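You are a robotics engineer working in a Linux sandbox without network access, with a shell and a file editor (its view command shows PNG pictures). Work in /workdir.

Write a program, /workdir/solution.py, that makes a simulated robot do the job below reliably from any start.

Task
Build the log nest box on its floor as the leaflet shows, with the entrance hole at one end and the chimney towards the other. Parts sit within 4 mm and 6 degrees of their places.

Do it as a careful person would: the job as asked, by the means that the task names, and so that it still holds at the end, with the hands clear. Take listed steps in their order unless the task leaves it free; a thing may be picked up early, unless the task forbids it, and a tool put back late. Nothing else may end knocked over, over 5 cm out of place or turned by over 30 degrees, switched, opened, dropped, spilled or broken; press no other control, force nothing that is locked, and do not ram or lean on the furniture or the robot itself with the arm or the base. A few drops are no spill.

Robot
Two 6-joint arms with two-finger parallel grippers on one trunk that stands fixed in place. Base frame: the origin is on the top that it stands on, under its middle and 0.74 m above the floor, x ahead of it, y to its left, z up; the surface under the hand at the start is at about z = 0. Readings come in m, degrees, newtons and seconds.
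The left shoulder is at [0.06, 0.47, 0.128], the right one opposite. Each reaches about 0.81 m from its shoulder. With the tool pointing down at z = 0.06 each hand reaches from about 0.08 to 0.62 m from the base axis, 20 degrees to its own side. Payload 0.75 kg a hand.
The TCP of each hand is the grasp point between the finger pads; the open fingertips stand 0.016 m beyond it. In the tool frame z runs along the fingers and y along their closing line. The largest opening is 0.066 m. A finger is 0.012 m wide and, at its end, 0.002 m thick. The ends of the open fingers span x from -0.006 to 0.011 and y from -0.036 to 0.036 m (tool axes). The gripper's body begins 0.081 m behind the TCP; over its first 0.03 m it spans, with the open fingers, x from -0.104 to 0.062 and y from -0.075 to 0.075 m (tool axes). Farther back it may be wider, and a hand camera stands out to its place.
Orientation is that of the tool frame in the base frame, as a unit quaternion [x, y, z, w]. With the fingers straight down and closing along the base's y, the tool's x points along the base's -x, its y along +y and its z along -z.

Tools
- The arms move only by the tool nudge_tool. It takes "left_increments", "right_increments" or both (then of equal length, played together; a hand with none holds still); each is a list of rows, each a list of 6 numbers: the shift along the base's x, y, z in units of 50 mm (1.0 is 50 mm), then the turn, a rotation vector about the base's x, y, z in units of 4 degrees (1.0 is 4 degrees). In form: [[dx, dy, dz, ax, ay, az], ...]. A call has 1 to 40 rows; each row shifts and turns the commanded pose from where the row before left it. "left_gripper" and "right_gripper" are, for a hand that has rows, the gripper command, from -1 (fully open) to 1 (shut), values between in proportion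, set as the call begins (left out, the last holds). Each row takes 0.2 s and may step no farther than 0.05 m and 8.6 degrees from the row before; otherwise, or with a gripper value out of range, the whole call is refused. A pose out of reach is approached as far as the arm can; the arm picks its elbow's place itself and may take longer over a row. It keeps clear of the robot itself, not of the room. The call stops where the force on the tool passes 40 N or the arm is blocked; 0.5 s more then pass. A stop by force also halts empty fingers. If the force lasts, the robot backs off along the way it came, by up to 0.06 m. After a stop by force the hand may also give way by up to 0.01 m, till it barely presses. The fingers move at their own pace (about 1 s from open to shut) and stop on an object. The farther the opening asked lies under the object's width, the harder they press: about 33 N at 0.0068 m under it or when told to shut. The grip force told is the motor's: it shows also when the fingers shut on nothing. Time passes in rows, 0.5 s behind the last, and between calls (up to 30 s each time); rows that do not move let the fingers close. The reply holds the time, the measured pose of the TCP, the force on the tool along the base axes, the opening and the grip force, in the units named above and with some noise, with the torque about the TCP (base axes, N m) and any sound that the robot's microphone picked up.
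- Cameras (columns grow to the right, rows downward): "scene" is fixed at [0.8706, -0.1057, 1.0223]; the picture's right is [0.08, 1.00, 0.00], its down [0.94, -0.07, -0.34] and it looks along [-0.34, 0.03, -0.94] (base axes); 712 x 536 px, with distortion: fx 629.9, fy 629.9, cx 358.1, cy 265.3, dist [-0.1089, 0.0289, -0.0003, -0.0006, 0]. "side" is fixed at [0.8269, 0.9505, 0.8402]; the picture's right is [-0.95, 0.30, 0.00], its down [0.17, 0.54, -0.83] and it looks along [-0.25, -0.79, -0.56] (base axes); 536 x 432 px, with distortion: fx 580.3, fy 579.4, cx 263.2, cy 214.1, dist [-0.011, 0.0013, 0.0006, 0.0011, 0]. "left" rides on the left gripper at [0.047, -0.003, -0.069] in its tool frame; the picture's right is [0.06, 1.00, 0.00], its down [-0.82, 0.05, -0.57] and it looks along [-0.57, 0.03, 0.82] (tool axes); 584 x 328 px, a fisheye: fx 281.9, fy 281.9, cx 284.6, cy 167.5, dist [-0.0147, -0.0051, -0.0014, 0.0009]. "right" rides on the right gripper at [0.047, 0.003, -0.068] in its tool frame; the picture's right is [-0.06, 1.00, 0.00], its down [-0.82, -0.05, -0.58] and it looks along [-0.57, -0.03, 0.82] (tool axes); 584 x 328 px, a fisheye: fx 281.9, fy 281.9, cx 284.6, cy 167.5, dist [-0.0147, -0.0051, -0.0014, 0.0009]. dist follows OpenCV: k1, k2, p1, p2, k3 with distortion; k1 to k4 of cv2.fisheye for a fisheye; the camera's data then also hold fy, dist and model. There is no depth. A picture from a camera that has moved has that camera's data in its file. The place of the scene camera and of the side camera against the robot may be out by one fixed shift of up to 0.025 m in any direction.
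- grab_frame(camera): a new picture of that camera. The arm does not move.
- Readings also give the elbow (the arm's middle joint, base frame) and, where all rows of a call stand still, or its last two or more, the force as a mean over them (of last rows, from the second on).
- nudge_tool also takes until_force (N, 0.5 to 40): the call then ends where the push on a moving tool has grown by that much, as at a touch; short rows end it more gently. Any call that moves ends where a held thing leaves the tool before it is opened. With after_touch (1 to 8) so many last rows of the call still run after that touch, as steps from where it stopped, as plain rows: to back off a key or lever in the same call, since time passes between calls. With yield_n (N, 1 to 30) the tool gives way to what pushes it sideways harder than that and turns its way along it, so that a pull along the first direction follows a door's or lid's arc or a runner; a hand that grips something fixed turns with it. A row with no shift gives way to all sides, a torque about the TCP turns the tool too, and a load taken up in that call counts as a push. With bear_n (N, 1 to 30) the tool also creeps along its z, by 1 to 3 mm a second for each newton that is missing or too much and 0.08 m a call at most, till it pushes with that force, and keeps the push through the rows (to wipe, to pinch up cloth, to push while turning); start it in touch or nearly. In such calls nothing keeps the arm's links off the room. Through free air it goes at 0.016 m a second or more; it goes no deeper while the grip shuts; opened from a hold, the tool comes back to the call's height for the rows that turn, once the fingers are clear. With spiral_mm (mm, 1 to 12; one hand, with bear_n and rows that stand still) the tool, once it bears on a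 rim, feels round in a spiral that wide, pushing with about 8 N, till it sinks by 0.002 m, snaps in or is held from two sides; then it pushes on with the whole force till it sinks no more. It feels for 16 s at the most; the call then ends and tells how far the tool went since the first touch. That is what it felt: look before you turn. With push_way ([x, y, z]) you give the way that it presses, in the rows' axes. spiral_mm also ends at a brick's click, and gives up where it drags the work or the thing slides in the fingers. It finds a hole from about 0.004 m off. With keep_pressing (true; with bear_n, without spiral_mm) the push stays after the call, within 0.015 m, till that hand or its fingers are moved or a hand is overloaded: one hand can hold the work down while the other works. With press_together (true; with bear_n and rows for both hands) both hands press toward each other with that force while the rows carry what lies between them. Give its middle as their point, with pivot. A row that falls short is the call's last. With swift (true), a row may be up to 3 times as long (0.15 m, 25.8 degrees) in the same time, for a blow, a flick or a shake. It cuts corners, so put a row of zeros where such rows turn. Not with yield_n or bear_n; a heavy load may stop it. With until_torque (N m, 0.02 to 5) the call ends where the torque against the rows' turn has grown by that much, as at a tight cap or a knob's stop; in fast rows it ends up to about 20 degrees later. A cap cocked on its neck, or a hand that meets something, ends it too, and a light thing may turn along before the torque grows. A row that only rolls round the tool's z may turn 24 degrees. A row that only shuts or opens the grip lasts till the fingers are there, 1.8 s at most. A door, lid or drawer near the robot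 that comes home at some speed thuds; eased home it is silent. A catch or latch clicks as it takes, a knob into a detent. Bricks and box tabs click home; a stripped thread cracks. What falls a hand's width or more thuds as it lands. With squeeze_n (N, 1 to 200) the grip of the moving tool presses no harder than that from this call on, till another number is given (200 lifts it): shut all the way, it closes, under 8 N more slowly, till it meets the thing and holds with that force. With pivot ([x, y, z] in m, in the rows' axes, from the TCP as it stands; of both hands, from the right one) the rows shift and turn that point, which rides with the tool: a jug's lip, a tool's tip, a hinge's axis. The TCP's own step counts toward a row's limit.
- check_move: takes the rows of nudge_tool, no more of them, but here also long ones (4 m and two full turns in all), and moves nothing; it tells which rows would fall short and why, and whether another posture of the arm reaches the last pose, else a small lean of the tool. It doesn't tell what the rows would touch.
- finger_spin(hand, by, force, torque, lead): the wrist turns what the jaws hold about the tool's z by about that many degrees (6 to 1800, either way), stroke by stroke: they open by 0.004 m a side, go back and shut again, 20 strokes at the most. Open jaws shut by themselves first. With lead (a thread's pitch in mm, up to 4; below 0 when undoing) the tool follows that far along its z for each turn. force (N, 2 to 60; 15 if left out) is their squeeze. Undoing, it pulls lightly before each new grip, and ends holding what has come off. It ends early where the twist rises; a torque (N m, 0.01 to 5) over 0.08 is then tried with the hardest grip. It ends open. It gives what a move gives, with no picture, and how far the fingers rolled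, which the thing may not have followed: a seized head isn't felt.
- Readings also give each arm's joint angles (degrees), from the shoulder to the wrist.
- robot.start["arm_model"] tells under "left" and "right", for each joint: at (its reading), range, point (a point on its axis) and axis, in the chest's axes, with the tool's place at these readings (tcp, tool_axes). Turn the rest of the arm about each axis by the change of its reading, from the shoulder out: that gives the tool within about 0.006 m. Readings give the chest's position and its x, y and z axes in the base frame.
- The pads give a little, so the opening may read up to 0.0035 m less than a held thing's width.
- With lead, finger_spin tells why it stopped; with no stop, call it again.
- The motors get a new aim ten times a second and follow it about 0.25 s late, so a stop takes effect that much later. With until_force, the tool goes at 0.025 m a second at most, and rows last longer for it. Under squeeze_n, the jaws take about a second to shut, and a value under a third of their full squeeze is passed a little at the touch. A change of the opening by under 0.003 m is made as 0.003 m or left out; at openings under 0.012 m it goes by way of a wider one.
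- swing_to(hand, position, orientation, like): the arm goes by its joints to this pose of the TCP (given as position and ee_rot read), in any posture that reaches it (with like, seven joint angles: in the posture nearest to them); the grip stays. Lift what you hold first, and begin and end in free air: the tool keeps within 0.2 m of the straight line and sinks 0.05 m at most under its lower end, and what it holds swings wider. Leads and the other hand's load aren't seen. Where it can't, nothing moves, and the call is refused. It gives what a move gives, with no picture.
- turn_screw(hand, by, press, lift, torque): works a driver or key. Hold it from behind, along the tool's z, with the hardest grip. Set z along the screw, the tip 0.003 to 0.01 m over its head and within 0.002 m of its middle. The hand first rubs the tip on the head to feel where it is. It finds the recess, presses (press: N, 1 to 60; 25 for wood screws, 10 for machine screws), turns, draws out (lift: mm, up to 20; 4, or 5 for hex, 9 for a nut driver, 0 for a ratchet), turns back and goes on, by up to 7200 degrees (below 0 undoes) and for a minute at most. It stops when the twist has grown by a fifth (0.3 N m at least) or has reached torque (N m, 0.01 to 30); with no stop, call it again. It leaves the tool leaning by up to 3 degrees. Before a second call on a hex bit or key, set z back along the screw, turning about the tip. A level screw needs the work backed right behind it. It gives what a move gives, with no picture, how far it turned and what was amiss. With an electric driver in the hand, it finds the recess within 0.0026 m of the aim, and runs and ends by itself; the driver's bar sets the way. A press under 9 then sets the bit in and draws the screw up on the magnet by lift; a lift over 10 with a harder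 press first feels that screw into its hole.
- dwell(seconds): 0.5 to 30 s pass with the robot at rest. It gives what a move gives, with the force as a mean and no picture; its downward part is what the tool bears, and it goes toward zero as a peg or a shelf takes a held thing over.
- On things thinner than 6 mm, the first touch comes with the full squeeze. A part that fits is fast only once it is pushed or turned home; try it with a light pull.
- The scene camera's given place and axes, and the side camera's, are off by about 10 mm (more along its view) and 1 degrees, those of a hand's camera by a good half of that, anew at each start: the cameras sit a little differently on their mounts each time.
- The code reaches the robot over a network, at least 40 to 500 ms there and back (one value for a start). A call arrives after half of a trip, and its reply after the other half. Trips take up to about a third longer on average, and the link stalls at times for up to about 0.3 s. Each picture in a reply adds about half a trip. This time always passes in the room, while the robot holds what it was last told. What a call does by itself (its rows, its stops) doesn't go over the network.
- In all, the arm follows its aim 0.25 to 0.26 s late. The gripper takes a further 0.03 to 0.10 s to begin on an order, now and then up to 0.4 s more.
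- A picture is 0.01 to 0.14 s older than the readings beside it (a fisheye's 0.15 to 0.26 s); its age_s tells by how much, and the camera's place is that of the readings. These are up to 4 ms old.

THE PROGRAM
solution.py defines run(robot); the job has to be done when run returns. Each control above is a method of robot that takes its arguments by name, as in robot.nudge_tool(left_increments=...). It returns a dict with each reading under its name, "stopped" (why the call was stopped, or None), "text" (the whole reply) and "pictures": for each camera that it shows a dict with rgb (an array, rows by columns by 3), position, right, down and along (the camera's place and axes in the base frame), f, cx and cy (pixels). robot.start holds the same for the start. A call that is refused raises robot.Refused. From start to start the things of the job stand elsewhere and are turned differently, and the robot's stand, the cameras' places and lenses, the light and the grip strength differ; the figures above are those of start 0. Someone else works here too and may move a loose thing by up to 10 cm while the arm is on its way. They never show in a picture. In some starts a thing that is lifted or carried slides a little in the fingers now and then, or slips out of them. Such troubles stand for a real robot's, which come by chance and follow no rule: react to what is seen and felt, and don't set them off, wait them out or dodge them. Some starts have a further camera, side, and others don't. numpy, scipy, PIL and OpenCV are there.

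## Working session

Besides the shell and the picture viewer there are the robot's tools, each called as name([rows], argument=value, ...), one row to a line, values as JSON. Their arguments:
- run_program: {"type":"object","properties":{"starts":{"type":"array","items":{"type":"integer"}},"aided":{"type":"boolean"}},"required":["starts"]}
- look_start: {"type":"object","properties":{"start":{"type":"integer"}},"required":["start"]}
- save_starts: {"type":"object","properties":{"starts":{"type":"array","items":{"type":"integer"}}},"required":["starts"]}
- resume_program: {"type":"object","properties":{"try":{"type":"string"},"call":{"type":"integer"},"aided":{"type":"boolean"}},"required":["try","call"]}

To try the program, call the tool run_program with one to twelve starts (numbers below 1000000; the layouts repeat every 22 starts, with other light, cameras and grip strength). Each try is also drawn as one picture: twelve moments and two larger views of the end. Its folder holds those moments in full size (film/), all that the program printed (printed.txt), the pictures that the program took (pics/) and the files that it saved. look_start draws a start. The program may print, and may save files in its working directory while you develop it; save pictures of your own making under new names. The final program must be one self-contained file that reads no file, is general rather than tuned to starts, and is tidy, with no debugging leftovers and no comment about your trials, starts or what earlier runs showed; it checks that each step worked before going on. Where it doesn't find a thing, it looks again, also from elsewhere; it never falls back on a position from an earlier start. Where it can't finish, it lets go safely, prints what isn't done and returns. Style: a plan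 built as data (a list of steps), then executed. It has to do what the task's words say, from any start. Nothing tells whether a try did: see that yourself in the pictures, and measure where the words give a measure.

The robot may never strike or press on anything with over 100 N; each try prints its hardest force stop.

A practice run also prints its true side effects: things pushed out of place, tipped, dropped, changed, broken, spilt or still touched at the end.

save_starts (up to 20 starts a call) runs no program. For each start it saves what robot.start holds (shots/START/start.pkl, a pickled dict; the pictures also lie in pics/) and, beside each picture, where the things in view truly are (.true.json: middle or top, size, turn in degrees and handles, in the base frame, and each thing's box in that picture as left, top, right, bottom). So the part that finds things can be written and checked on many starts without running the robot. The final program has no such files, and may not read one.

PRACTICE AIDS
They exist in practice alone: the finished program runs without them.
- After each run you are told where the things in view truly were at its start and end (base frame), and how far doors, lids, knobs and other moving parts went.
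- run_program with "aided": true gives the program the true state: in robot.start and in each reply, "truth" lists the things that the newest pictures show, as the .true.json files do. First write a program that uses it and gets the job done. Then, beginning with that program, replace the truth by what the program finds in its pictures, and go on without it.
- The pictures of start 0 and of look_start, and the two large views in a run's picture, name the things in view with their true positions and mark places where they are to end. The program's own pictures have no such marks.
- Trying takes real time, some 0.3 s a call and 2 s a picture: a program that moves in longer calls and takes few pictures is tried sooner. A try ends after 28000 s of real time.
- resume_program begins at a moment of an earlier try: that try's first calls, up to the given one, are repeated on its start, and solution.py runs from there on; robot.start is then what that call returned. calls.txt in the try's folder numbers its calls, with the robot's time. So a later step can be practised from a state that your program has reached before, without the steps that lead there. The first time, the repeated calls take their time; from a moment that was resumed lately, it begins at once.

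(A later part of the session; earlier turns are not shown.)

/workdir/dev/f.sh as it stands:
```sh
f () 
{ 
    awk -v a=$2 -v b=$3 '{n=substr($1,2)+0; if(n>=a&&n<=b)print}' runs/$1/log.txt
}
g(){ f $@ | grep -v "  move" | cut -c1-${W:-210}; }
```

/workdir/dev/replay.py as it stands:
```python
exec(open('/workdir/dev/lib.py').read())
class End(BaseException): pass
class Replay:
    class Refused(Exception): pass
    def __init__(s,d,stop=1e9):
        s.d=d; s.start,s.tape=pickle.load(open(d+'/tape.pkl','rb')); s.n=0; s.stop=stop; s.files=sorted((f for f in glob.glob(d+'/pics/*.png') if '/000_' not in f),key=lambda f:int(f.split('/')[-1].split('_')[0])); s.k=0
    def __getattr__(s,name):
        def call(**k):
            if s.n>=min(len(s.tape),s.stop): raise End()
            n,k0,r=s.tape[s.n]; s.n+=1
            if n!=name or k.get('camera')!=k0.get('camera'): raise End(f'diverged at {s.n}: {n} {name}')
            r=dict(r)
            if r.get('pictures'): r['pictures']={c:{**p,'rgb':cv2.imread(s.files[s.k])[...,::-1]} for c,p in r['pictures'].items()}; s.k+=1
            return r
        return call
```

View /workdir/v/a.png

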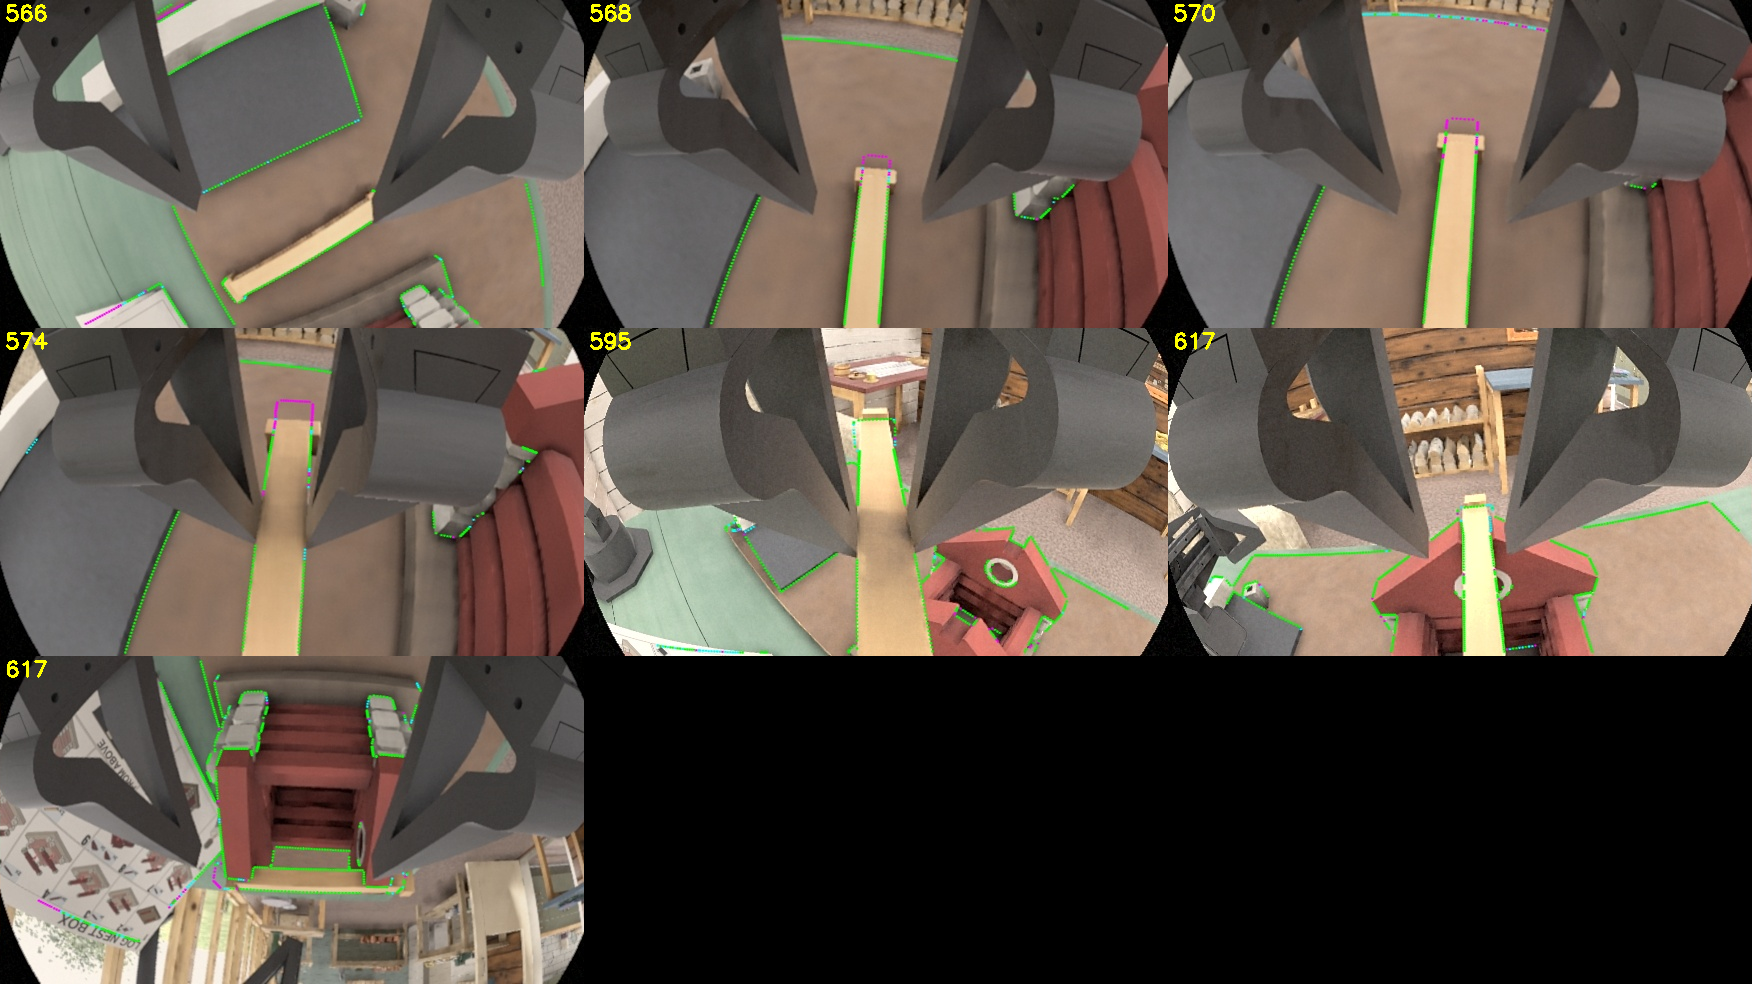

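```bash
cd /workdir && cat dev/snap.py dev/ld.py; cat dev/debug.py | head -150; ls runs | wc -l; ls runs/*/tape.pkl | wc -l; ls runs/*/tape.pkl | tail -60 | tr '\n' ' '
```

```text
# snap.py RUNDIR n1 n2 ... : replay the run's own solution.py and pickle the builder at these calls -> /tmp/snap/RUN_n.pkl
exec(open('/workdir/dev/replay.py').read())
import os, shutil, types, copy
d=os.path.abspath(sys.argv[1]); name=os.path.basename(d); stops=list(map(int,sys.argv[2:]))
w='/tmp/rp_'+name; shutil.rmtree(w,ignore_errors=True); os.makedirs(w); os.makedirs('/tmp/snap',exist_ok=True); os.chdir(w)
m=types.ModuleType('solution'); sys.modules['solution']=m
src=d+'/solution.py' if os.path.exists(d+'/solution.py') else '/workdir/solution.py'
exec(compile(open(src).read(),'solution.py','exec'),m.__dict__)
class P(pickle.Pickler):
    def persistent_id(s,o): return 'robot' if isinstance(o,m.Spy) else None
log0=m.log; seen=set()
def log(*a):
    log0(*a); n=m.SPY.n
    if n in stops and n not in seen and a[0] in('look','glance'):
        seen.add(n); P(open(f'/tmp/snap/{name}_{n}.pkl','wb')).dump(m.BUILDER); print('saved',n,flush=True)
        if n==max(stops): os._exit(0)
m.log=log
try: m.run(Replay(d))
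except End as e: print('end',e)
import sys,types,pickle,glob,time
m=types.ModuleType('solution'); sys.modules['solution']=m
exec(compile(''.join(open(f).read() for f in sorted(glob.glob('/workdir/src/*.py')))+open('/workdir/dev/tools.py').read(),'solution.py','exec'),m.__dict__)
globals().update({k:v for k,v in m.__dict__.items() if not k.startswith('__')})
np.set_printoptions(linewidth=220, suppress=True, precision=1)
class U(pickle.Unpickler):
    def persistent_load(s,p): return None
def load(n): return U(open(f'/tmp/snap/{n}.pkl','rb')).load()
_load=load
def load(n):
    B=_load(n); L,R=B.bench.arms; L.other,R.other=R,L; B.bench.failures=[f for f in B.bench.failures if not isinstance(f[2],np.ndarray)]; return B
def nextstep(B):
    key=lambda s:(s.stage,s.kind,tuple(np.round(s.place[:3,3],4)))
    done={key(s) for s in B.done}
    return [s for s in PLAN if key(s) not in done][0]


# ================================================================ development only
import pickle, time, traceback, os
np.set_printoptions(linewidth=220, suppress=True, precision=1)
TRUTH = {}
class Spy:
    def __init__(s, robot):
        s.robot, s.start, s.Refused, s.n, s.tape, s.t = robot, robot.start, robot.Refused, 0, [], 0
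        s.truth = robot.start.get('truth')
    def __getattr__(s, name):
        def call(**k):
            r = getattr(s.robot, name)(**k); s.n += 1; s.t = r.get('time', s.t)
            if r.get('truth'): s.truth = r['truth']
            q = {a: b for a, b in r.items() if a != 'text'}
            if q.get('pictures'): q['pictures'] = {c: {**p, 'rgb': None} for c, p in q['pictures'].items()}
            s.tape.append((name, k, q))
            if r.get('stopped'): log('STOPPED', r['stopped'], r.get('text', '')[:300])
            return r
        return call
SPY = None
def log(*a):
    with open('log.txt', 'a') as f: print('[%d %.0fs]' % (SPY.n, SPY.t), *a, file=f)
_adjust = Bench.adjust
def adjust(self, views, above=None):
    pred = {a: v.T for a, v in views.items()}; grips = {a: a.grip for a in views if a.load}; old = {t: t.T for t in self.things}
    t = time.process_time(); sup = _adjust(self, views, above)
    s = ' +S' if above else ''
    for a, v in views.items():
        s += ' %s %d/%d d%s' % (a.side[0], sup[v].found, sup[v].expected, six(gap(v.T @ inverse(a.mount), pred[a] @ inverse(a.mount))))
        if a in grips: s += ' load %d/%d g%s' % (sup[a.load].found, sup[a.load].expected, six(gap(a.grip, grips[a])))
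    if self.the('floor'): s += ' floor %d/%d' % (sup[self.the('floor')].found, sup[self.the('floor')].expected)
    for th in self.things:
        if sup[th].poor: s += ' POOR %s %d/%d w%.2f' % (th.kind, sup[th].found, sup[th].expected, sup[th].weakest)
        elif not self.holder(th) and distance(th.T, old[th])[0] > .003: s += ' MOVED %s %s' % (th.kind, six(gap(th.T, old[th])))
    log('look', s, '%.1fs' % (time.process_time() - t))
    os.makedirs('ov', exist_ok=True); k = len(os.listdir('ov'))
    cv2.imwrite('ov/%04d_%02d.jpg' % (SPY.n, k % 100), np.hstack([overlay(v, self.things, 1.)[::-1, ::-1] for v in views.values()]))
    return sup
Bench.adjust = adjust
_move = Arm.move
def move(self, *goals, **k):
    q0 = self.q; _move(self, *goals, **k)
    log('  move', self.side[0], len(goals), np.array2string((goals[-1] - q0) / DEG, precision=1), 'err', np.array2string((self.q - goals[-1]) / DEG, precision=2))
Arm.move = move
def traced(cls, name):
    f = getattr(cls, name, None)
    if f is None: return
    def g(self, *a, **k):
        log('>', name, *[getattr(x, 'side', None) or getattr(x, 'kind', None) or (x if isinstance(x, str) else '') for x in a]); return f(self, *a, **k)
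    setattr(cls, name, g)
for n in 'lose calibrate park peer hunt'.split(): traced(Bench, n)
_glance = Bench.glance
def glance(self, camera='scene'):
    old = {t: t.T for t in self.things}; _glance(self, camera)
    os.makedirs('ov', exist_ok=True); cv2.imwrite('ov/%04d_g.jpg' % SPY.n, overlay(self.overview, self.things, 1.))
    log('glance', camera, *['%s %s %s' % ('NEW' if t not in old else 'RELOCATED', t.kind, t.T[:3, 3] * 1e3) for t in self.things if t not in old or t.T is not old[t]], *['MISSING %s' % k for k in self.missing if self.missing[k]])
Bench.glance = glance
def report(bench, only=None):
    if not SPY.truth: return
    tr = truth_things(SPY.truth); f = bench.the('floor'); tf = [t for t in tr if t.kind == 'floor']
    if not tf: return
    F = min((tf[0].T, tf[0].T @ turn('z', 180)), key=lambda T: distance(T, f.T)[1])
    for t in tr:
        c = [x for x in bench.things if x.kind[-3:] == t.kind[-3:]]
        if not c: continue
        rel = inverse(F) @ t.T
        if np.abs(rel[:2, 3]).max() > .075: continue
        x = min(c, key=lambda x: np.linalg.norm((inverse(f.T) @ x.T - rel)[:3, 3])); e = inverse(f.T) @ x.T
        if only in (None, x): log('   truth', t.kind, rel[:3, 3] * 1e3, t.raw['tilt'], 'est err', six(min((gap(e @ turn('z', a), rel) for a in (0, 180)), key=lambda g: abs(g[5]))))
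for n in 'take set_in put_down let_go watch clear_away recover centre'.split(): traced(Builder, n)
_misfit = misfit
def misfit(thing, seat):
    m = _misfit(thing, seat)
    if thing not in BUILDER.done.values() or np.abs(m).max() > .002: log('misfit', thing.kind, m.mean(0) * 1e3, 'dz %.1f' % ((m[0, 2] - m[1, 2]) * 1e3))
    return m
_init = Builder.__init__
def init(self, robot):
    global BUILDER
    BUILDER = self; _init(self, robot)
Builder.__init__ = init
_open = Arm.set_opening
def set_opening(self, opening, **k):
    _open(self, opening, **k); log('  opening', self.side[0], '%.1f -> %.1f' % (opening * 1e3, self.width * 1e3))
Arm.set_opening = set_opening
_lower = Builder.lower
def lower(self, arm, T, *r, **k):
    if r: return _lower(self, arm, T, *r)
    offs = lambda: np.array2string(((apply(arm.load.T, JOINTS) - apply(T, JOINTS)) @ T[:3, :3] * 1e3).ravel(), precision=1)
    a = offs(); _lower(self, arm, T, **k); log('LOWER', arm.load.kind, a, '->', offs())
Builder.lower = lower
_rub = Builder.rub
def rub(self, arm, T):
    n = SPY.n; z = arm.load.T[2, 3]; r = _rub(self, arm, T); log('RUB', arm.load.kind, SPY.n - n, r or None, 'sank %.1f' % ((z - arm.load.T[2, 3]) * 1e3)); return r
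Builder.rub = rub
_carry = Builder.carry_out
def carry_out(self, step):
    log('=== STEP', step.stage, step.kind, step.place[:3, 3] * 1e3); t = time.process_time()
    try: _carry(self, step)
    except Trouble as e: log('TROUBLE', e); raise
    log('=== END', step in self.done, 'cpu %.0f' % (time.process_time() - t))
    if SPY.truth and step in self.done:
        SPY.grab_frame(camera='scene'); report(self.bench, self.done[step])
    pickle.dump((SPY.start, SPY.tape), open('tape.pkl', 'wb'))
Builder.carry_out = carry_out
_print, ERRS = print, []
def print(*a, **k):
    import sys
    e = sys.exc_info()[1]
    if e is not None and 'file' not in k and not isinstance(e, Trouble): log('EXCEPTION', ' | '.join('%s:%d' % (f.name, f.lineno) for f in traceback.extract_tb(e.__traceback__)), repr(e)); ERRS.append(1)
    if 'file' in k: return _print(*a, **k)
    if len(ERRS) > 2: raise SystemExit
    log('PRINT', *a)
    if str(a[0]).startswith(('The', 'Traceback')): _print(*a, **k)
_examine = Bench.examine
def examine(self, thing):
    T = thing.T; r = _examine(self, thing); log('examine', thing.kind, r, six(gap(thing.T, T)), 'at', thing.middle * 1e3, 'zz', thing.T[2, :3] * 10); return r
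Bench.examine = examine
_tell = Bench.tell_apart
def tell_apart(self, thing, views):
    e = dict(self.evidence); k = thing.kind; T = thing.T; _tell(self, thing, views)
    if e != self.evidence: log('evidence', k, {m: round(float(v), 2) for m, v in self.evidence.items()}, 'FLIP' * bool(k != thing.kind or distance(T, thing.T)[1] > 90))
Bench.tell_apart = tell_apart
START = int(os.getcwd().split('start')[-1]) if 'start' in os.getcwd() else 0
DICE, DROPS = np.random.default_rng(START), []
_travel = Bench.travel
def travel(self, arm, goal, opening=None, make_room=True):
    if 500000 <= START < 600000 and arm.load and len(DROPS) < 5 and DICE.random() < .2:
        way = self.way(arm, goal, opening)
        if way and self.apart(arm, goal) > .035:
            way = [arm.q] + way; k = int(np.argmax([np.abs(b - a)[[0, 2, 5]].sum() for a, b in zip(way, way[1:])]))
            arm.move(*way[1:k + 1], way[k] + DICE.uniform(.1, 1) * (way[k + 1] - way[k]))
            DROPS.append(1); log('HOOK DROP', arm.load.kind, arm.load.middle * 1e3)
            arm.set_opening(min(arm.thickness + .012, FULL_WIDTH)); arm.set_opening(0); raise Trouble('hook drop')
    return _travel(self, arm, goal, opening, make_room)
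Bench.travel = travel
_run = run
def run(robot):
    global SPY
    SPY = Spy(robot)
    try: _run(SPY); SPY.grab_frame(camera='scene'); report(BUILDER.bench)
    except SystemExit: _print('exceptions')
    except Exception: print(traceback.format_exc()[-900:]); log(traceback.format_exc())
    pickle.dump((robot.start, SPY.tape), open('tape.pkl', 'wb'))
142
120
runs/019_start106/tape.pkl runs/019_start107/tape.pkl runs/019_start108/tape.pkl runs/019_start109/tape.pkl runs/019_start110/tape.pkl runs/020_start111/tape.pkl runs/020_start112/tape.pkl runs/020_start113/tape.pkl runs/020_start114/tape.pkl runs/020_start115/tape.pkl runs/020_start116/tape.pkl runs/020_start117/tape.pkl runs/020_start118/tape.pkl runs/020_start119/tape.pkl runs/020_start120/tape.pkl runs/020_start121/tape.pkl runs/021_start133/tape.pkl runs/021_start134/tape.pkl runs/021_start135/tape.pkl runs/021_start136/tape.pkl runs/021_start137/tape.pkl runs/021_start138/tape.pkl runs/021_start139/tape.pkl runs/021_start140/tape.pkl runs/021_start141/tape.pkl runs/021_start142/tape.pkl runs/021_start143/tape.pkl runs/022_start122/tape.pkl runs/022_start123/tape.pkl runs/022_start124/tape.pkl runs/022_start125/tape.pkl runs/022_start126/tape.pkl runs/022_start127/tape.pkl runs/022_start128/tape.pkl runs/022_start129/tape.pkl runs/022_start130/tape.pkl runs/022_start131/tape.pkl runs/022_start132/tape.pkl runs/023_start144/tape.pkl runs/023_start145/tape.pkl runs/023_start146/tape.pkl runs/023_start147/tape.pkl runs/023_start148/tape.pkl runs/023_start149/tape.pkl runs/023_start150/tape.pkl runs/023_start151/tape.pkl runs/023_start152/tape.pkl runs/023_start153/tape.pkl runs/023_start154/tape.pkl runs/025_start156/tape.pkl runs/025_start163/tape.pkl runs/026_start156/tape.pkl runs/026_start163/tape.pkl runs/026_start164/tape.pkl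 runs/028_start154/tape.pkl runs/028_start156/tape.pkl runs/028_start159/tape.pkl runs/028_start161/tape.pkl runs/028_start163/tape.pkl runs/028_start164/tape.pkl 
```

```bash
cd /workdir && . dev/f.sh && W=190 f 028_start163 610 680 | cut -c1-200 | head -110
```

```text
[611 1024s] look  +S r 362/388 d[ 0.1  0.1  0.  -0.  -0.1 -0. ] load 184/198 g[ 0.2 -0.   0.  -0.  -0.   0. ] l 329/358 d[ 0.   0.1 -0.  -0.  -0.  -0. ] floor 32/39 1.5s
[612 1029s]   move r 2 [ 0.   1.7  0.   0.   0.5 -0.3] err [ 0.   -0.23 -0.02  0.18 -0.23 -0.13]
[612 1029s] LOWER plain gable [ 2.1 -1.6 11.6  2.  -2.3 16.3] -> [ 1.4 -0.3 -0.3  1.4 -0.1  2. ]
[615 1029s] look  +S r 268/297 d[-0.1 -0.1 -0.1 -0.  -0.   0. ] load 104/106 g[ 0.9 -0.2 -0.5  0.3  1.   0. ] l 318/342 d[ 0.1  0.1  0.3 -0.  -0.  -0. ] floor 29/36 1.9s
[615 1029s] misfit plain gable [0.6 0.3 0.7] dz -0.2
[615 1029s] > centre right plain gable 
[615 1029s] misfit plain gable [0.2 0.2 0.6] dz -0.5
[615 1029s] > let_go right
[616 1033s]   opening r 32.0 -> 32.3
[617 1036s]   move r 1 [ 0.  -6.   0.   0.  -1.3  0.6] err [-0.03 -0.04  0.18  0.    0.19 -0.11]
[620 1036s] look  +S r 389/418 d[ 0.2 -0.3 -0.4  0.   0.1 -0. ] l 315/347 d[ 0.1  0.3 -0.  -0.  -0.  -0. ] floor 26/34 1.7s
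[620 1036s] === END True cpu 12
[621 1036s]    truth plain gable [56. -1. 90.] 0 est err [-0.1  0.7  0.2  0.   0.3  0. ]
[622 1036s] glance scene
[622 1036s] === STEP 9 ridge pole [  0.    0.  157.5]
[623 1044s]   move l 1 [ 22.2  24.6 -13.9 -19.   17.   56.4] err [ 0.07 -0.39  0.64  0.95 -1.03 -0.89]
[624 1044s] look  l 220/230 d[ 0.7  0.1  0.2  0.2  0.3 -0.1] floor 0/0 0.4s
[625 1046s]   move l 1 [ 0.   3.5  0.  -1.4 -0.6  2.1] err [ 0.03 -0.09  0.09  0.69 -1.48 -0.38]
[626 1047s]   move l 1 [ 0.   0.   0.  -0.8  1.4  0.5] err [-0.02 -0.03  0.01  0.55 -0.84 -0.5 ]
[627 1049s]   move l 1 [ 0.   0.   0.  -0.5  0.8  0.5] err [-0.    0.01 -0.01  0.43 -0.62 -0.26]
[628 1049s] look  l 220/234 d[-0.2  0.2  0.8  0.  -0.1  0. ] floor 0/0 0.4s
[629 1052s]   move l 2 [ 0.   3.3  0.  -0.8 -0.9  0.8] err [-0.   -0.16  0.07  0.07 -1.13 -0.23]
[630 1053s]   move l 1 [ 0.   0.1  0.  -0.1  1.   0.2] err [-0.01 -0.09  0.02  0.07 -0.89  0.03]
[631 1057s]   move l 1 [ -8.8  11.5 -20.2   3.5   8.  -12. ] err [ 0.26 -0.03  0.11  0.76 -0.21 -0.93]
[632 1059s]   move l 1 [ 0.  -6.4  0.   0.3  2.4 -1.1] err [-0.02 -0.17  0.34  0.89 -0.43 -1.03]
[632 1059s] > park left
[633 1065s]   move l 1 [ 85.4 -45.5  22.9  10.   31.6 -34.6] err [ 0.44  0.19 -0.66  0.52  0.98  0.07]
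[633 1065s] === END False cpu 4
[634 1065s] glance scene RELOCATED ridge pole [451.  39.  20.]
[634 1065s] > peer 
[635 1074s]   move l 1 [-71.8  52.  -45.4 -36.   -1.6 -94.6] err [ 0.27  0.21 -0.15 -0.61  0.58  0.48]
[636 1074s] look  l 313/326 d[-0.  -0.3  0.4  0.1 -0.1 -0.1] floor 16/19 MOVED leaflet [ 0.7 -3.1 -0.  -0.   0.  -0.5] 0.3s
[636 1074s] examine ridge pole True [-0. -0.  0. -0. -0.  0.] at [451.5  39.3  20. ] zz [ 0. -0. 10.]
[636 1074s] === STEP 9 ridge pole [  0.    0.  157.5]
[636 1074s] > clear_away ridge pole
[636 1074s] > park right 
[637 1091s]   move r 1 [-88.2 -35.2  31.1  -7.3   9.   41.2] err [-0.3   0.08 -0.21  0.19 -0.07 -0.68]
[637 1091s] > park left 
[638 1096s]   move l 1 [ 71.1 -52.4  46.2  36.    0.   94. ] err [-0.03  0.25 -0.12  0.41  0.62  0.36]
[638 1096s] TROUBLE the left arm finds no free way
[638 1096s] PRINT Stage 9: the left arm finds no free way.
[638 1096s] > recover
[638 1096s] > park left 
[638 1096s] > park right 
[639 1096s] glance scene
[639 1096s] === STEP 9 ridge pole [  0.    0.  157.5]
[639 1096s] > clear_away ridge pole
[639 1096s] > park right 
[639 1096s] > park left 
[639 1096s] TROUBLE the left arm finds no free way
[639 1096s] PRINT Stage 9: the left arm finds no free way.
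[639 1096s] > recover
[639 1096s] > park left 
[639 1096s] > park right 
[640 1096s] glance scene
[640 1096s] === STEP 9 ridge pole [  0.    0.  157.5]
[640 1096s] > clear_away ridge pole
[640 1096s] > park right 
[640 1096s] > park left 
[640 1096s] TROUBLE the left arm finds no free way
[640 1096s] PRINT Stage 9: the left arm finds no free way.
[640 1096s] > recover
[640 1096s] > park left 
[640 1096s] > park right 
[641 1096s] glance scene
[641 1096s] === STEP 9 ridge pole [  0.    0.  157.5]
[641 1096s] > clear_away ridge pole
[641 1096s] > park right 
[641 1096s] > park left 
[641 1096s] TROUBLE the left arm finds no free way
[641 1096s] PRINT Stage 9: the left arm finds no free way.
[641 1096s] > recover
[641 1096s] > park left 
[641 1096s] > park right 
[642 1096s] glance scene
[642 1096s] === STEP 9 ridge pole [  0.    0.  157.5]
[642 1096s] > clear_away ridge pole
[642 1096s] > park right 
[642 1096s] > park left 
[642 1096s] TROUBLE the left arm finds no free way
[642 1096s] PRINT Stage 9: the left arm finds no free way.
[642 1096s] > recover
[642 1096s] > park left 
[642 1096s] > park right 
[643 1096s] glance scene
[643 1096s] === STEP 9 ridge pole [  0.    0.  157.5]
[643 1096s] > clear_away ridge pole
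[644 1162s]   move l 2 [-81.3  47.8 -25.9 -32.3 -31.9  68.8] err [-0.22 -0.49  0.8  -0.37 -1.26  0.62]
[646 1162s] look  +S l 278/298 d[-0.1  0.1  0.5 -0.1 -0.1 -0.1] floor 21/27 1.7s
[647 1166s]   move l 1 [ 0.   3.   0.   0.4 -0.6  0.4] err [-0.02 -0.24  0.21 -0.16 -1.13  0.28]
[648 1167s]   move l 1 [ 0.   0.   0.   0.1  0.9 -0.2] err [-0.01 -0.03  0.08 -0.23 -0.25  0.06]
[650 1167s] look  +S l 279/328 d[ 0.5  0.   0.3  0.3  0.1 -0. ] floor 29/42 1.9s
[651 1172s]   move l 2 [ 0.   2.9  0.  -0.4 -0.7  1.2] err [-0.02  0.04  0.07 -0.1  -0.51  0.07]
[652 1174s]   move l 2 [ 0.   1.4  0.  -0.1 -0.3  0.7] err [ 0.1  -0.66 -0.5  -0.62 -0.27  0.27]
[653 1177s]   move l 1 [ 5.2 -5.8 12.5 -2.8 -1.7  8.7] err [-0.45 -0.43  0.05 -0.7  -0.56  0.08]
[654 1179s]   move l 1 [ 0.  -6.7  0.   1.2  2.  -3.5] err [ 0.21 -0.03  0.03  0.02 -0.14 -0.54]
[654 1179s] > park left
[655 1185s]   move l 1 [ 76.5 -41.1  12.7  35.7  35.8 -77.2] err [ 0.43  0.05 -0.59  0.25  1.22  0.17]
[655 1185s] === END False cpu 20
[656 1185s] glance scene RELOCATED ridge pole [443.9  88.5  20. ]
[656 1185s] > peer 
[657 1194s]   move l 1 [-67.3  42.3 -28.7 -35.9  -6.8 -89.7] err [ 0.03  0.66 -1.16 -0.26  0.96  0.23]
[658 1194s] look  l 256/285 d[ 0.1  0.8 -0.2 -0.1 -0.1 -0.1] floor 10/14 0.2s
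[658 1194s] examine ridge pole True [ 0. -0.  0. -0. -0. -0.] at [445.3  88.7  20. ] zz [-0. -0. 10.]
[658 1194s] === STEP 9 ridge pole [  0.    0.  157.5]
[658 1194s] > take left ridge pole  
[659 1199s]   move l 1 [-10.   19.4 -21.3  16.7   9.5  30.3] err [-0.06  0.12  0.1  -0.    0.54  0.1 ]
[660 1199s] look  l 202/214 d[0.4 0.4 0.3 0.3 0.  0. ] floor 0/0 0.2s
[661 1201s]   move l 1 [ 0.   2.9  0.   0.1 -1.4  0.9] err [-0.01  0.02 -0.26  0.21  0.47  0.05]
[662 1201s] look  l 176/183 d[ 0.5  0.1 -1.2  0.2 -0.  -0.1] floor 0/0 0.2s
```

```bash
cd /workdir && export OMP_NUM_THREADS=1 && (python3 dev/snap.py runs/028_start154 532 535 538 547 551 556 566 568 570 574 > /tmp/s154.txt 2>&1 &) ; timeout 570 python3 dev/snap.py runs/028_start163 624 628 636 639 646 650 658 660 662; cat /tmp/s154.txt; cat src/e_arm.py | sed -n 1,304p
```

```text
saved 624
saved 628
saved 636
hook ridge pole left [ -6.8 106.1] 0 call 636
saved 639
hook ridge pole left [ -6.8 106.1] 0 call 639
hook ridge pole left [ -6.8 106.1] 0 call 640
hook ridge pole left [ -6.8 106.1] 0 call 641
hook ridge pole left [ -6.8 106.1] 0 call 642
hook ridge pole left [ -6.8 106.1] 0 call 643
saved 646
saved 650
saved 658
saved 660
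saved 662
saved 532
hook ridge pole left [ -5.3 106.3] 179 call 532
saved 535
saved 538
saved 547
hook ridge pole left [ -5.3 108.1] 179 call 547
saved 551
saved 556
saved 566
saved 568
saved 570
saved 574


# ---------------------------------------------------------------- an arm: where it truly is, and how to move it

class Trouble(Exception):
    """Something did not go as meant."""


PINCH = np.array([2.9, 0, 10]) * MM
FULL_WIDTH = 66 * MM
SHOULDER, WRIST = np.eye(6, dtype=bool)[1], np.arange(6) > 2

# How much each way of missing a pose matters.
TAKING = np.repeat([1.0 * MM, 1.2 * DEG], 3)
SEATING = np.array([0.5 * MM, 0.5 * MM, 0.5 * MM, 1.0 * DEG, 1.0 * DEG, 0.4 * DEG])
RUBBING = SEATING * (1, 1, 1, 3, 3, 1)

# For each joint: how far it sags for each unit of weight on it, how far friction holds it back without and for each
# unit of weight, how all that drifts with the posture, and how it scatters from move to move.
SAG, PLAY, BINDING, DRIFT, SCATTER = np.array([
    (0, 0.15, 0.17, 0.86, 0.4, 0), (0.3, 0.05, 0.92, 0.07, 0.05, 0.28), (0, 0.1, -0.12, 0, 0, 0),
    (0.06, 0.1, 0.1, 0.05, 0.05, 0.06), (0.07, 0.13, 0.12, 0.17, 0.19, 0.18)]) * DEG

# What separates the true pose from the readings: the joints' zeros, their give under the arm's weight,
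# the places of the base and of the tool, and a rest that holds only near the present posture.
ZEROS, GIVE, BASE, TOOL, REST = (slice(n, n + 6) for n in range(0, 30, 6))
ERRORS = np.repeat([(2.2 * DEG, 2.2 * DEG), (0.3 * DEG, 0.6 * DEG),
                    (20 * MM, 0.7 * DEG), (MM, 0.5 * DEG), (1.2 * MM, 0.3 * DEG)], 3)


def tool_pose(x, y, z, yaw=0, lean=0):
    return shift(x, y, z) @ turn("z", yaw) @ turn("y", 180 - lean)


def weight(q):
    """What each joint bears of the arm's own weight."""
    (s, s3, s4), (c, c3, c4) = (f([q[1] + q[2], q[3], q[4]]) for f in (np.sin, np.cos))
    elbow = 3.7 * s + 0.8 * (s * c4 + c * c3 * s4)
    return np.array([0, 6 * np.sin(q[1]) + elbow, elbow, -0.8 * s * s3 * s4, 0.8 * (c * s4 + s * c3 * c4), 0])


class Arm:
    def __init__(self, robot, side):
        self.robot, self.side = robot, side
        start = robot.start
        model, chest = start["arm_model"][side], np.array(start["chest position"])
        points = np.vstack([np.array(model["point"])[[1, 3, 5]], model["tcp"]]) + chest
        self.shoulder, self.lengths = points[0], np.linalg.norm(np.diff(points, axis=0), axis=1)
        self.q = self.inverse_kinematics(pose(points[3], np.transpose(model["tool_axes"])))
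        self.signs = np.sign((self.jacobian(self.q, chest)[3:].T * np.delete(model["axis"], 2, 0)).sum(1))
        self.zeros = self.q - self.signs * np.delete(model["at"], 2) * DEG
        limits = np.sort(self.zeros + self.signs * np.delete(model["range"], 2, 0).T * DEG, axis=0)
        self.low, self.high = limits[0] + 3 * DEG, limits[1] - 3 * DEG
        self.low[[1, 2, 4]] = -25 * DEG, 17 * DEG, 12 * DEG
        self.width = start[f"{side}_width"]
        self.mount = self.read_mount = inverse(self.read_pose(start)) @ camera_pose(start["pictures"][side])
        self.error, self.doubt = np.zeros(len(ERRORS)), np.diag(ERRORS ** 2)
        # Each joint sags from its aim and stops short of it by its play. The aim itself is known only by reckoning.
        self.aim = self.inverse_kinematics(shift(z=8 * MM) @ levelled(self.read_pose(start)))
        self.drag = np.array([np.zeros(6), SAG, PLAY])
        aim_doubt = np.repeat([2 * MM, 0.25 * DEG], 3)
        self.drag_doubt = np.diag(np.concatenate([aim_doubt, DRIFT, 0.15 * SAG, DRIFT + 0.1 * PLAY]) ** 2)
        self.idle = np.zeros(6, bool)
        self.other = self.load = self.grip = self.thickness = None

    def read_pose(self, reading):
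        return pose(reading[f"{self.side}_position"], Rotation.from_quat(reading[f"{self.side}_ee_rot"]).as_matrix())

    def frames(self, q):
        frame, frames = pose(self.shoulder), []
        for axis, angle, length in zip("zyyzyz", q / DEG, (0, 0, self.lengths[0], self.lengths[1], 0, self.lengths[2])):
            frame = frame @ shift(z=length) @ turn(axis, angle)
            frames.append(frame)
        return frames

    def inverse_kinematics(self, T):
        upper, fore, tool = self.lengths
        wrist = T[:3, 3] - tool * T[:3, 2] - self.shoulder
        span = np.linalg.norm(wrist)
        if not 0.1 < span < upper + fore:
            return None
        waist, slope = np.arctan2(wrist[1], wrist[0]), np.arctan2(np.hypot(*wrist[:2]), wrist[2])
        first = slope - np.arccos((upper ** 2 + span ** 2 - fore ** 2) / (2 * upper * span))
        second = slope + np.arccos((fore ** 2 + span ** 2 - upper ** 2) / (2 * fore * span))
        M = turn("y", -second / DEG) @ turn("z", -waist / DEG) @ T
        return np.array([waist, first, second - first, np.arctan2(M[1, 2], M[0, 2]),
                         np.arccos(np.clip(M[2, 2], -1, 1)), np.arctan2(M[2, 1], -M[2, 0])])

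    def jacobian(self, q, point):
        frames = self.frames(q)
        axes = np.array([frame[:3, k] for frame, k in zip(frames, (2, 1, 1, 2, 1, 2))])
        return np.hstack([np.cross(axes, point - np.array(frames)[:, :3, 3]), axes]).T

    @staticmethod
    def bend(q, error):
        """How far the joints truly stand from their readings."""
        return error[ZEROS] + error[GIVE] * (weight(q) - (0, 6, 3, 0, 0, 0))

    def tool(self, q=None, error=None):
        """Where the tool truly is at these readings."""
        q, error = self.q if q is None else q, self.error if error is None else error
        chain = self.frames(q + self.bend(q, error))[-1]
        return moved(moved(np.eye(4), error[BASE]) @ chain @ moved(np.eye(4), error[TOOL]), error[REST])

    def joints_for(self, T):
        """The readings at which the tool truly has this pose, or None if it is out of reach."""
        base, tool = (inverse(moved(np.eye(4), self.error[part])) for part in (BASE, TOOL))
        true = self.inverse_kinematics(base @ moved(T, -self.error[REST]) @ tool)
        if true is None:
            return None
        return true - self.bend(true - self.bend(true, self.error), self.error)

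    def posture(self, T):
        q = self.joints_for(T)
        if q is None:
            raise Trouble(f"the {self.side} arm cannot reach that far")
        return q

    def overhang(self, q):
        """How far the wrist stands out from the waist's axis."""
        return self.lengths[:2] @ np.sin([q[1], q[1] + q[2]])

    def strain(self, q):
        """How awkward a posture is; infinite beyond the joints' limits."""
        if q is None or (q < self.low).any() or (q > self.high).any() or self.overhang(q) < 0.1:
            return np.inf
        spare = np.minimum(np.minimum(q - self.low, self.high - q) / DEG, 26)
        return 0.25 * ((30 / (spare + 4) - 1) ** 2).sum() + 0.05 * (q[3] ** 2 + q[5] ** 2)

    def body(self, q=None, width=None):
        """The fingers, the palm and the two links."""
        q = self.q if q is None else q
        base, frames = moved(np.eye(4), self.error[BASE]), self.frames(q + self.bend(q, self.error))
        links = [Thing("upper arm", base @ frames[1]), Thing("forearm", base @ frames[2])]
        return gripper(self.tool(q), self.width if width is None else width) + links

    def cargo(self, q=None):
        """The load in that posture, if there is one."""
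        return [Thing(self.load.kind, self.tool(q) @ self.grip)] if self.load else []

    def raised(self, q, height):
        """The posture in which shoulder and wrist have lifted the fingertips straight up by that height."""
        goal, step = shift(z=height) @ self.frames(q)[-1] @ pose(PINCH), np.zeros(6)
        for _ in range(2 * bool(height)):
            tip = self.frames(q + step)[-1] @ pose(PINCH)
            J = self.jacobian(q + step, tip[:3, 3]) * (SHOULDER | WRIST) / TAKING[:, None]
            step = np.linalg.solve(J.T @ J + 200 * np.eye(6), J.T @ (gap(goal, tip) / TAKING + J @ step))
        return np.clip(q + step, np.minimum(q, self.low), np.maximum(q, self.high))

    def lifted(self, q, level):
        """The posture in which the shoulder, and after it the elbow, have lifted the tool towards that level."""
        for joint, least in (1, -22 * DEG), (2, 30 * DEG):
            step = np.eye(6)[joint] * DEG
            while self.tool(q)[2, 3] < level and q[joint] > least and self.overhang(q - step) > 0.14:
                q = q - step
        return q

    def withdrawn(self, height):
        """The posture in which the open fingers have left what was between them."""
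        back = self.joints_for(self.tool() @ shift(z=-height))
        return back if abs(self.tool()[2, 1]) > 0.3 and back is not None else self.raised(self.q, height)

    def has_lost_load(self):
        return self.load is not None and self.width < 0.6 * self.thickness

    # -- learning from the hand's camera

    def camera(self):
        """The camera's expected pose, and how that depends on the errors."""
        T = self.tool() @ self.mount
        steps = np.eye(len(ERRORS)) * 1e-5
        return T, np.array([gap(self.tool(error=self.error + step) @ self.mount, T) for step in steps]).T / 1e-5

    def camera_doubt(self):
        H = self.camera()[1]
        return H @ self.doubt @ H.T

    def learn(self, seen, doubt_left):
        """Takes in where a fit has put the camera."""
        for _ in range(3):
            T, H = self.camera()
            before = H @ self.doubt @ H.T
            gain = self.doubt @ H.T @ np.linalg.inv(before)
            self.error = self.error + gain @ gap(seen, T)
        left = np.linalg.inv(np.linalg.inv(doubt_left + spread(0.2, 0.05)) + 1e-3 * np.linalg.inv(before))
        self.doubt = self.doubt - gain @ (before - left) @ gain.T

    def forget(self, share, upset=0):
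        """Lets that share of what is known about the rest lapse, and allows for an upset of so many times its size."""
        keep = np.ones(len(ERRORS))
        keep[REST] = 1 - share
        self.error = self.error * keep
        self.doubt = self.doubt * np.outer(keep, keep) + np.diag((1 - keep ** 2) * ERRORS ** 2)
        self.doubt[REST, REST] += np.diag((upset * ERRORS[REST]) ** 2)

    def note(self, T, q):
        """Takes in a new reading of the tool's pose together with the joint angles, which are rounded differently."""
        chain = self.frames(q)[-1]
        J = self.jacobian(q, chain[:3, 3]) * 0.05 * DEG
        q = q + 0.05 * DEG * J.T @ np.linalg.solve(J @ J.T + spread(0.1, 0.06), gap(T, chain))
        self.forget(1 - np.exp(-np.linalg.norm(q - self.q) / (60 * DEG) - 0.01))
        self.q = q
        if self.load:
            self.load.T = self.tool() @ self.grip

    # -- moving

    def read(self, reply):
        angles = np.delete(reply[f"{self.side}_joint angles"], 2)
        self.note(self.read_pose(reply), self.zeros + self.signs * angles * DEG)
        self.width = reply[f"{self.side}_width"]

    def send(self, rows, **options):
        reply = self.robot.nudge_tool(**{f"{self.side}_increments": np.round(rows, 6).tolist()}, **options)
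        self.read(reply)
        if reply["stopped"]:
            offset = self.other.aim - self.other.q
            self.other.read(reply)
            self.other.aim = self.other.q + offset
            self.break_off(f"was stopped: {reply['stopped']}")

    def break_off(self, why):
        self.aim, self.idle = self.q, np.zeros(6, bool)
        self.drag_doubt[:6, :6] += spread(3, 0.5)
        raise Trouble(f"the {self.side} arm {why}")

    def rows_to(self, aim, pace):
        """Rows that take the joints to a new aim, easing in and out."""
        for count in itertools.count(2):
            speed = np.minimum(1, np.minimum(np.arange(count) + 0.6, count - 0.6 - np.arange(count)) / 2.5)
            shares = np.cumsum([0, *speed]) / speed.sum()
            path = [self.frames(self.aim + share * (aim - self.aim))[-1] for share in shares]
            steps = np.array([gap(after, before) for before, after in zip(path, path[1:])])
            if (np.linalg.norm(steps.reshape(-1, 2, 3), axis=2) < pace * np.array([45 * MM, 8.2 * DEG])).all():
                self.aim = aim
                return list(steps / np.repeat([50 * MM, 4 * DEG], 3))

    def move(self, *goals, pace=1.0, touching=False, bearing=False, opening=None):
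        """Takes the readings through these postures, allowing for sag and play. Idle joints rest amid their play."""
        options = {} if opening is None else {f"{self.side}_gripper": 1 - 2 * opening / FULL_WIDTH}
        start, way, rows = self.q, np.zeros(6), []
        for before, goal in zip((start,) + goals, goals):
            way = np.where(np.abs(goal - before) > 0.02 * DEG, np.sign(goal - before), way)
            way[SHOULDER & bearing] = 1
            sag, play = self.sag_and_play(goal)
            aim = np.where(self.idle & (way == 0), self.aim, goal - sag + way * play)
            rows += self.rows_to(aim, pace) + [np.zeros(6)]
        self.idle = way == 0
        for first in range(0, len(rows), 40):
            self.send(rows[first:first + 40], **options)
        if np.abs(self.q - goals[-1]).max() > 8 * DEG:
            self.break_off("did not get where it was sent")
        if not touching:
            self.learn_drag(goals[-1], way, min(1, np.linalg.norm(goals[-1] - start) / (40 * DEG)))

    def sag_and_play(self, q):
        return self.drag[0] + self.drag[1] * weight(q), np.maximum(0, self.drag[2] + BINDING * np.abs(weight(q)))

    def learn_drag(self, goal, way, change):
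        """Corrects the aim, the sag and the play by how far the joints that moved or slipped have missed their goal."""
        self.drag_doubt[6:, 6:] += np.diag(np.outer([0.2 + change, 0, 0.1 + 0.4 * change], DRIFT).ravel() ** 2)
        miss = self.q - goal
        slip = 0.5 * np.sign(miss) * (way == 0) * ~WRIST * (np.abs(miss) > 0.15 * DEG)
        moving = way + slip != 0
        T = self.frames(self.aim)[-1]
        from_pose = np.linalg.inv(self.jacobian(self.aim, T[:3, 3])) @ block_diag(np.eye(3), T[:3, :3])
        H = np.hstack([from_pose, np.eye(6), np.diag(weight(goal)), -np.diag(way + slip)])[moving]
        scatter = np.diag(((1 + 0.5 * change + 2 * np.abs(slip)) * SCATTER)[moving] ** 2)
        gain = self.drag_doubt @ H.T @ np.linalg.inv(H @ self.drag_doubt @ H.T + scatter)
        step = (gain @ np.clip(miss + slip * self.sag_and_play(goal)[1], -DEG, DEG)[moving]).reshape(4, 6)
        self.aim, self.drag = self.aim + from_pose @ step[0], self.drag + step[1:]
        self.drag_doubt = self.drag_doubt - gain @ H @ self.drag_doubt

    def set_opening(self, opening, **options):
        self.send([np.zeros(6)], **{f"{self.side}_gripper": 1 - 2 * opening / FULL_WIDTH}, **options)

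    def nearest_posture(self, T, point, tolerance, waist=False, elbow=False):
        """The posture nearest to a pose, at a point, that moves waist and elbow only if told, and its likely miss."""
        free, lever = np.array([waist, 1, elbow, 1, 1, 1], bool), inverse(T) @ pose(point)
        q = np.where(free, self.posture(T) if elbow else self.q, self.q)
        for _ in range(4):
            tip = self.tool(q) @ lever
            J = self.jacobian(q + self.bend(q, self.error), tip[:3, 3] - self.error[BASE][:3]) / tolerance[:, None]
            miss = gap(pose(point), tip) / tolerance
            q[free] += np.linalg.lstsq(J[:, free], miss, rcond=None)[0]
        return q, miss @ miss + ((J * SCATTER * free) ** 2).sum()

    def poise(self, T, point, tolerance, height):
        """Brings the tool to that height, from where shoulder and wrist can lower it to a pose. Tells the way gone."""
        start = self.tool()
        for _ in range(4):
            options = [self.nearest_posture(T, point, tolerance, waist, elbow) for elbow in (0, 1) for waist in (0, 1)]
            above = self.raised(min(options, key=lambda option: option[1])[0], height)
            if (np.abs(above - self.q) < np.array([0.01, 0.35, 0.01, 0.7, 0.7, 1]) * DEG).all():
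                break
            self.move(np.where(SHOULDER & (np.abs(above - self.q) < 0.35 * DEG), self.q, above), pace=0.4)
        return distance(self.tool(), start)[0]

    def descend(self, T, point, tolerance, pace, bearing=False):
        """Trims the wrist, and then lowers the tool straight to a pose."""
        goal, _ = self.nearest_posture(T, point, tolerance)
        height = apply(self.tool() - self.tool(goal), PINCH)[2]
        trimmed = [] if bearing or height < 4 * MM else [self.raised(goal, height - MM)]
        self.move(*trimmed, goal, pace=pace, touching=True, bearing=bearing)
```

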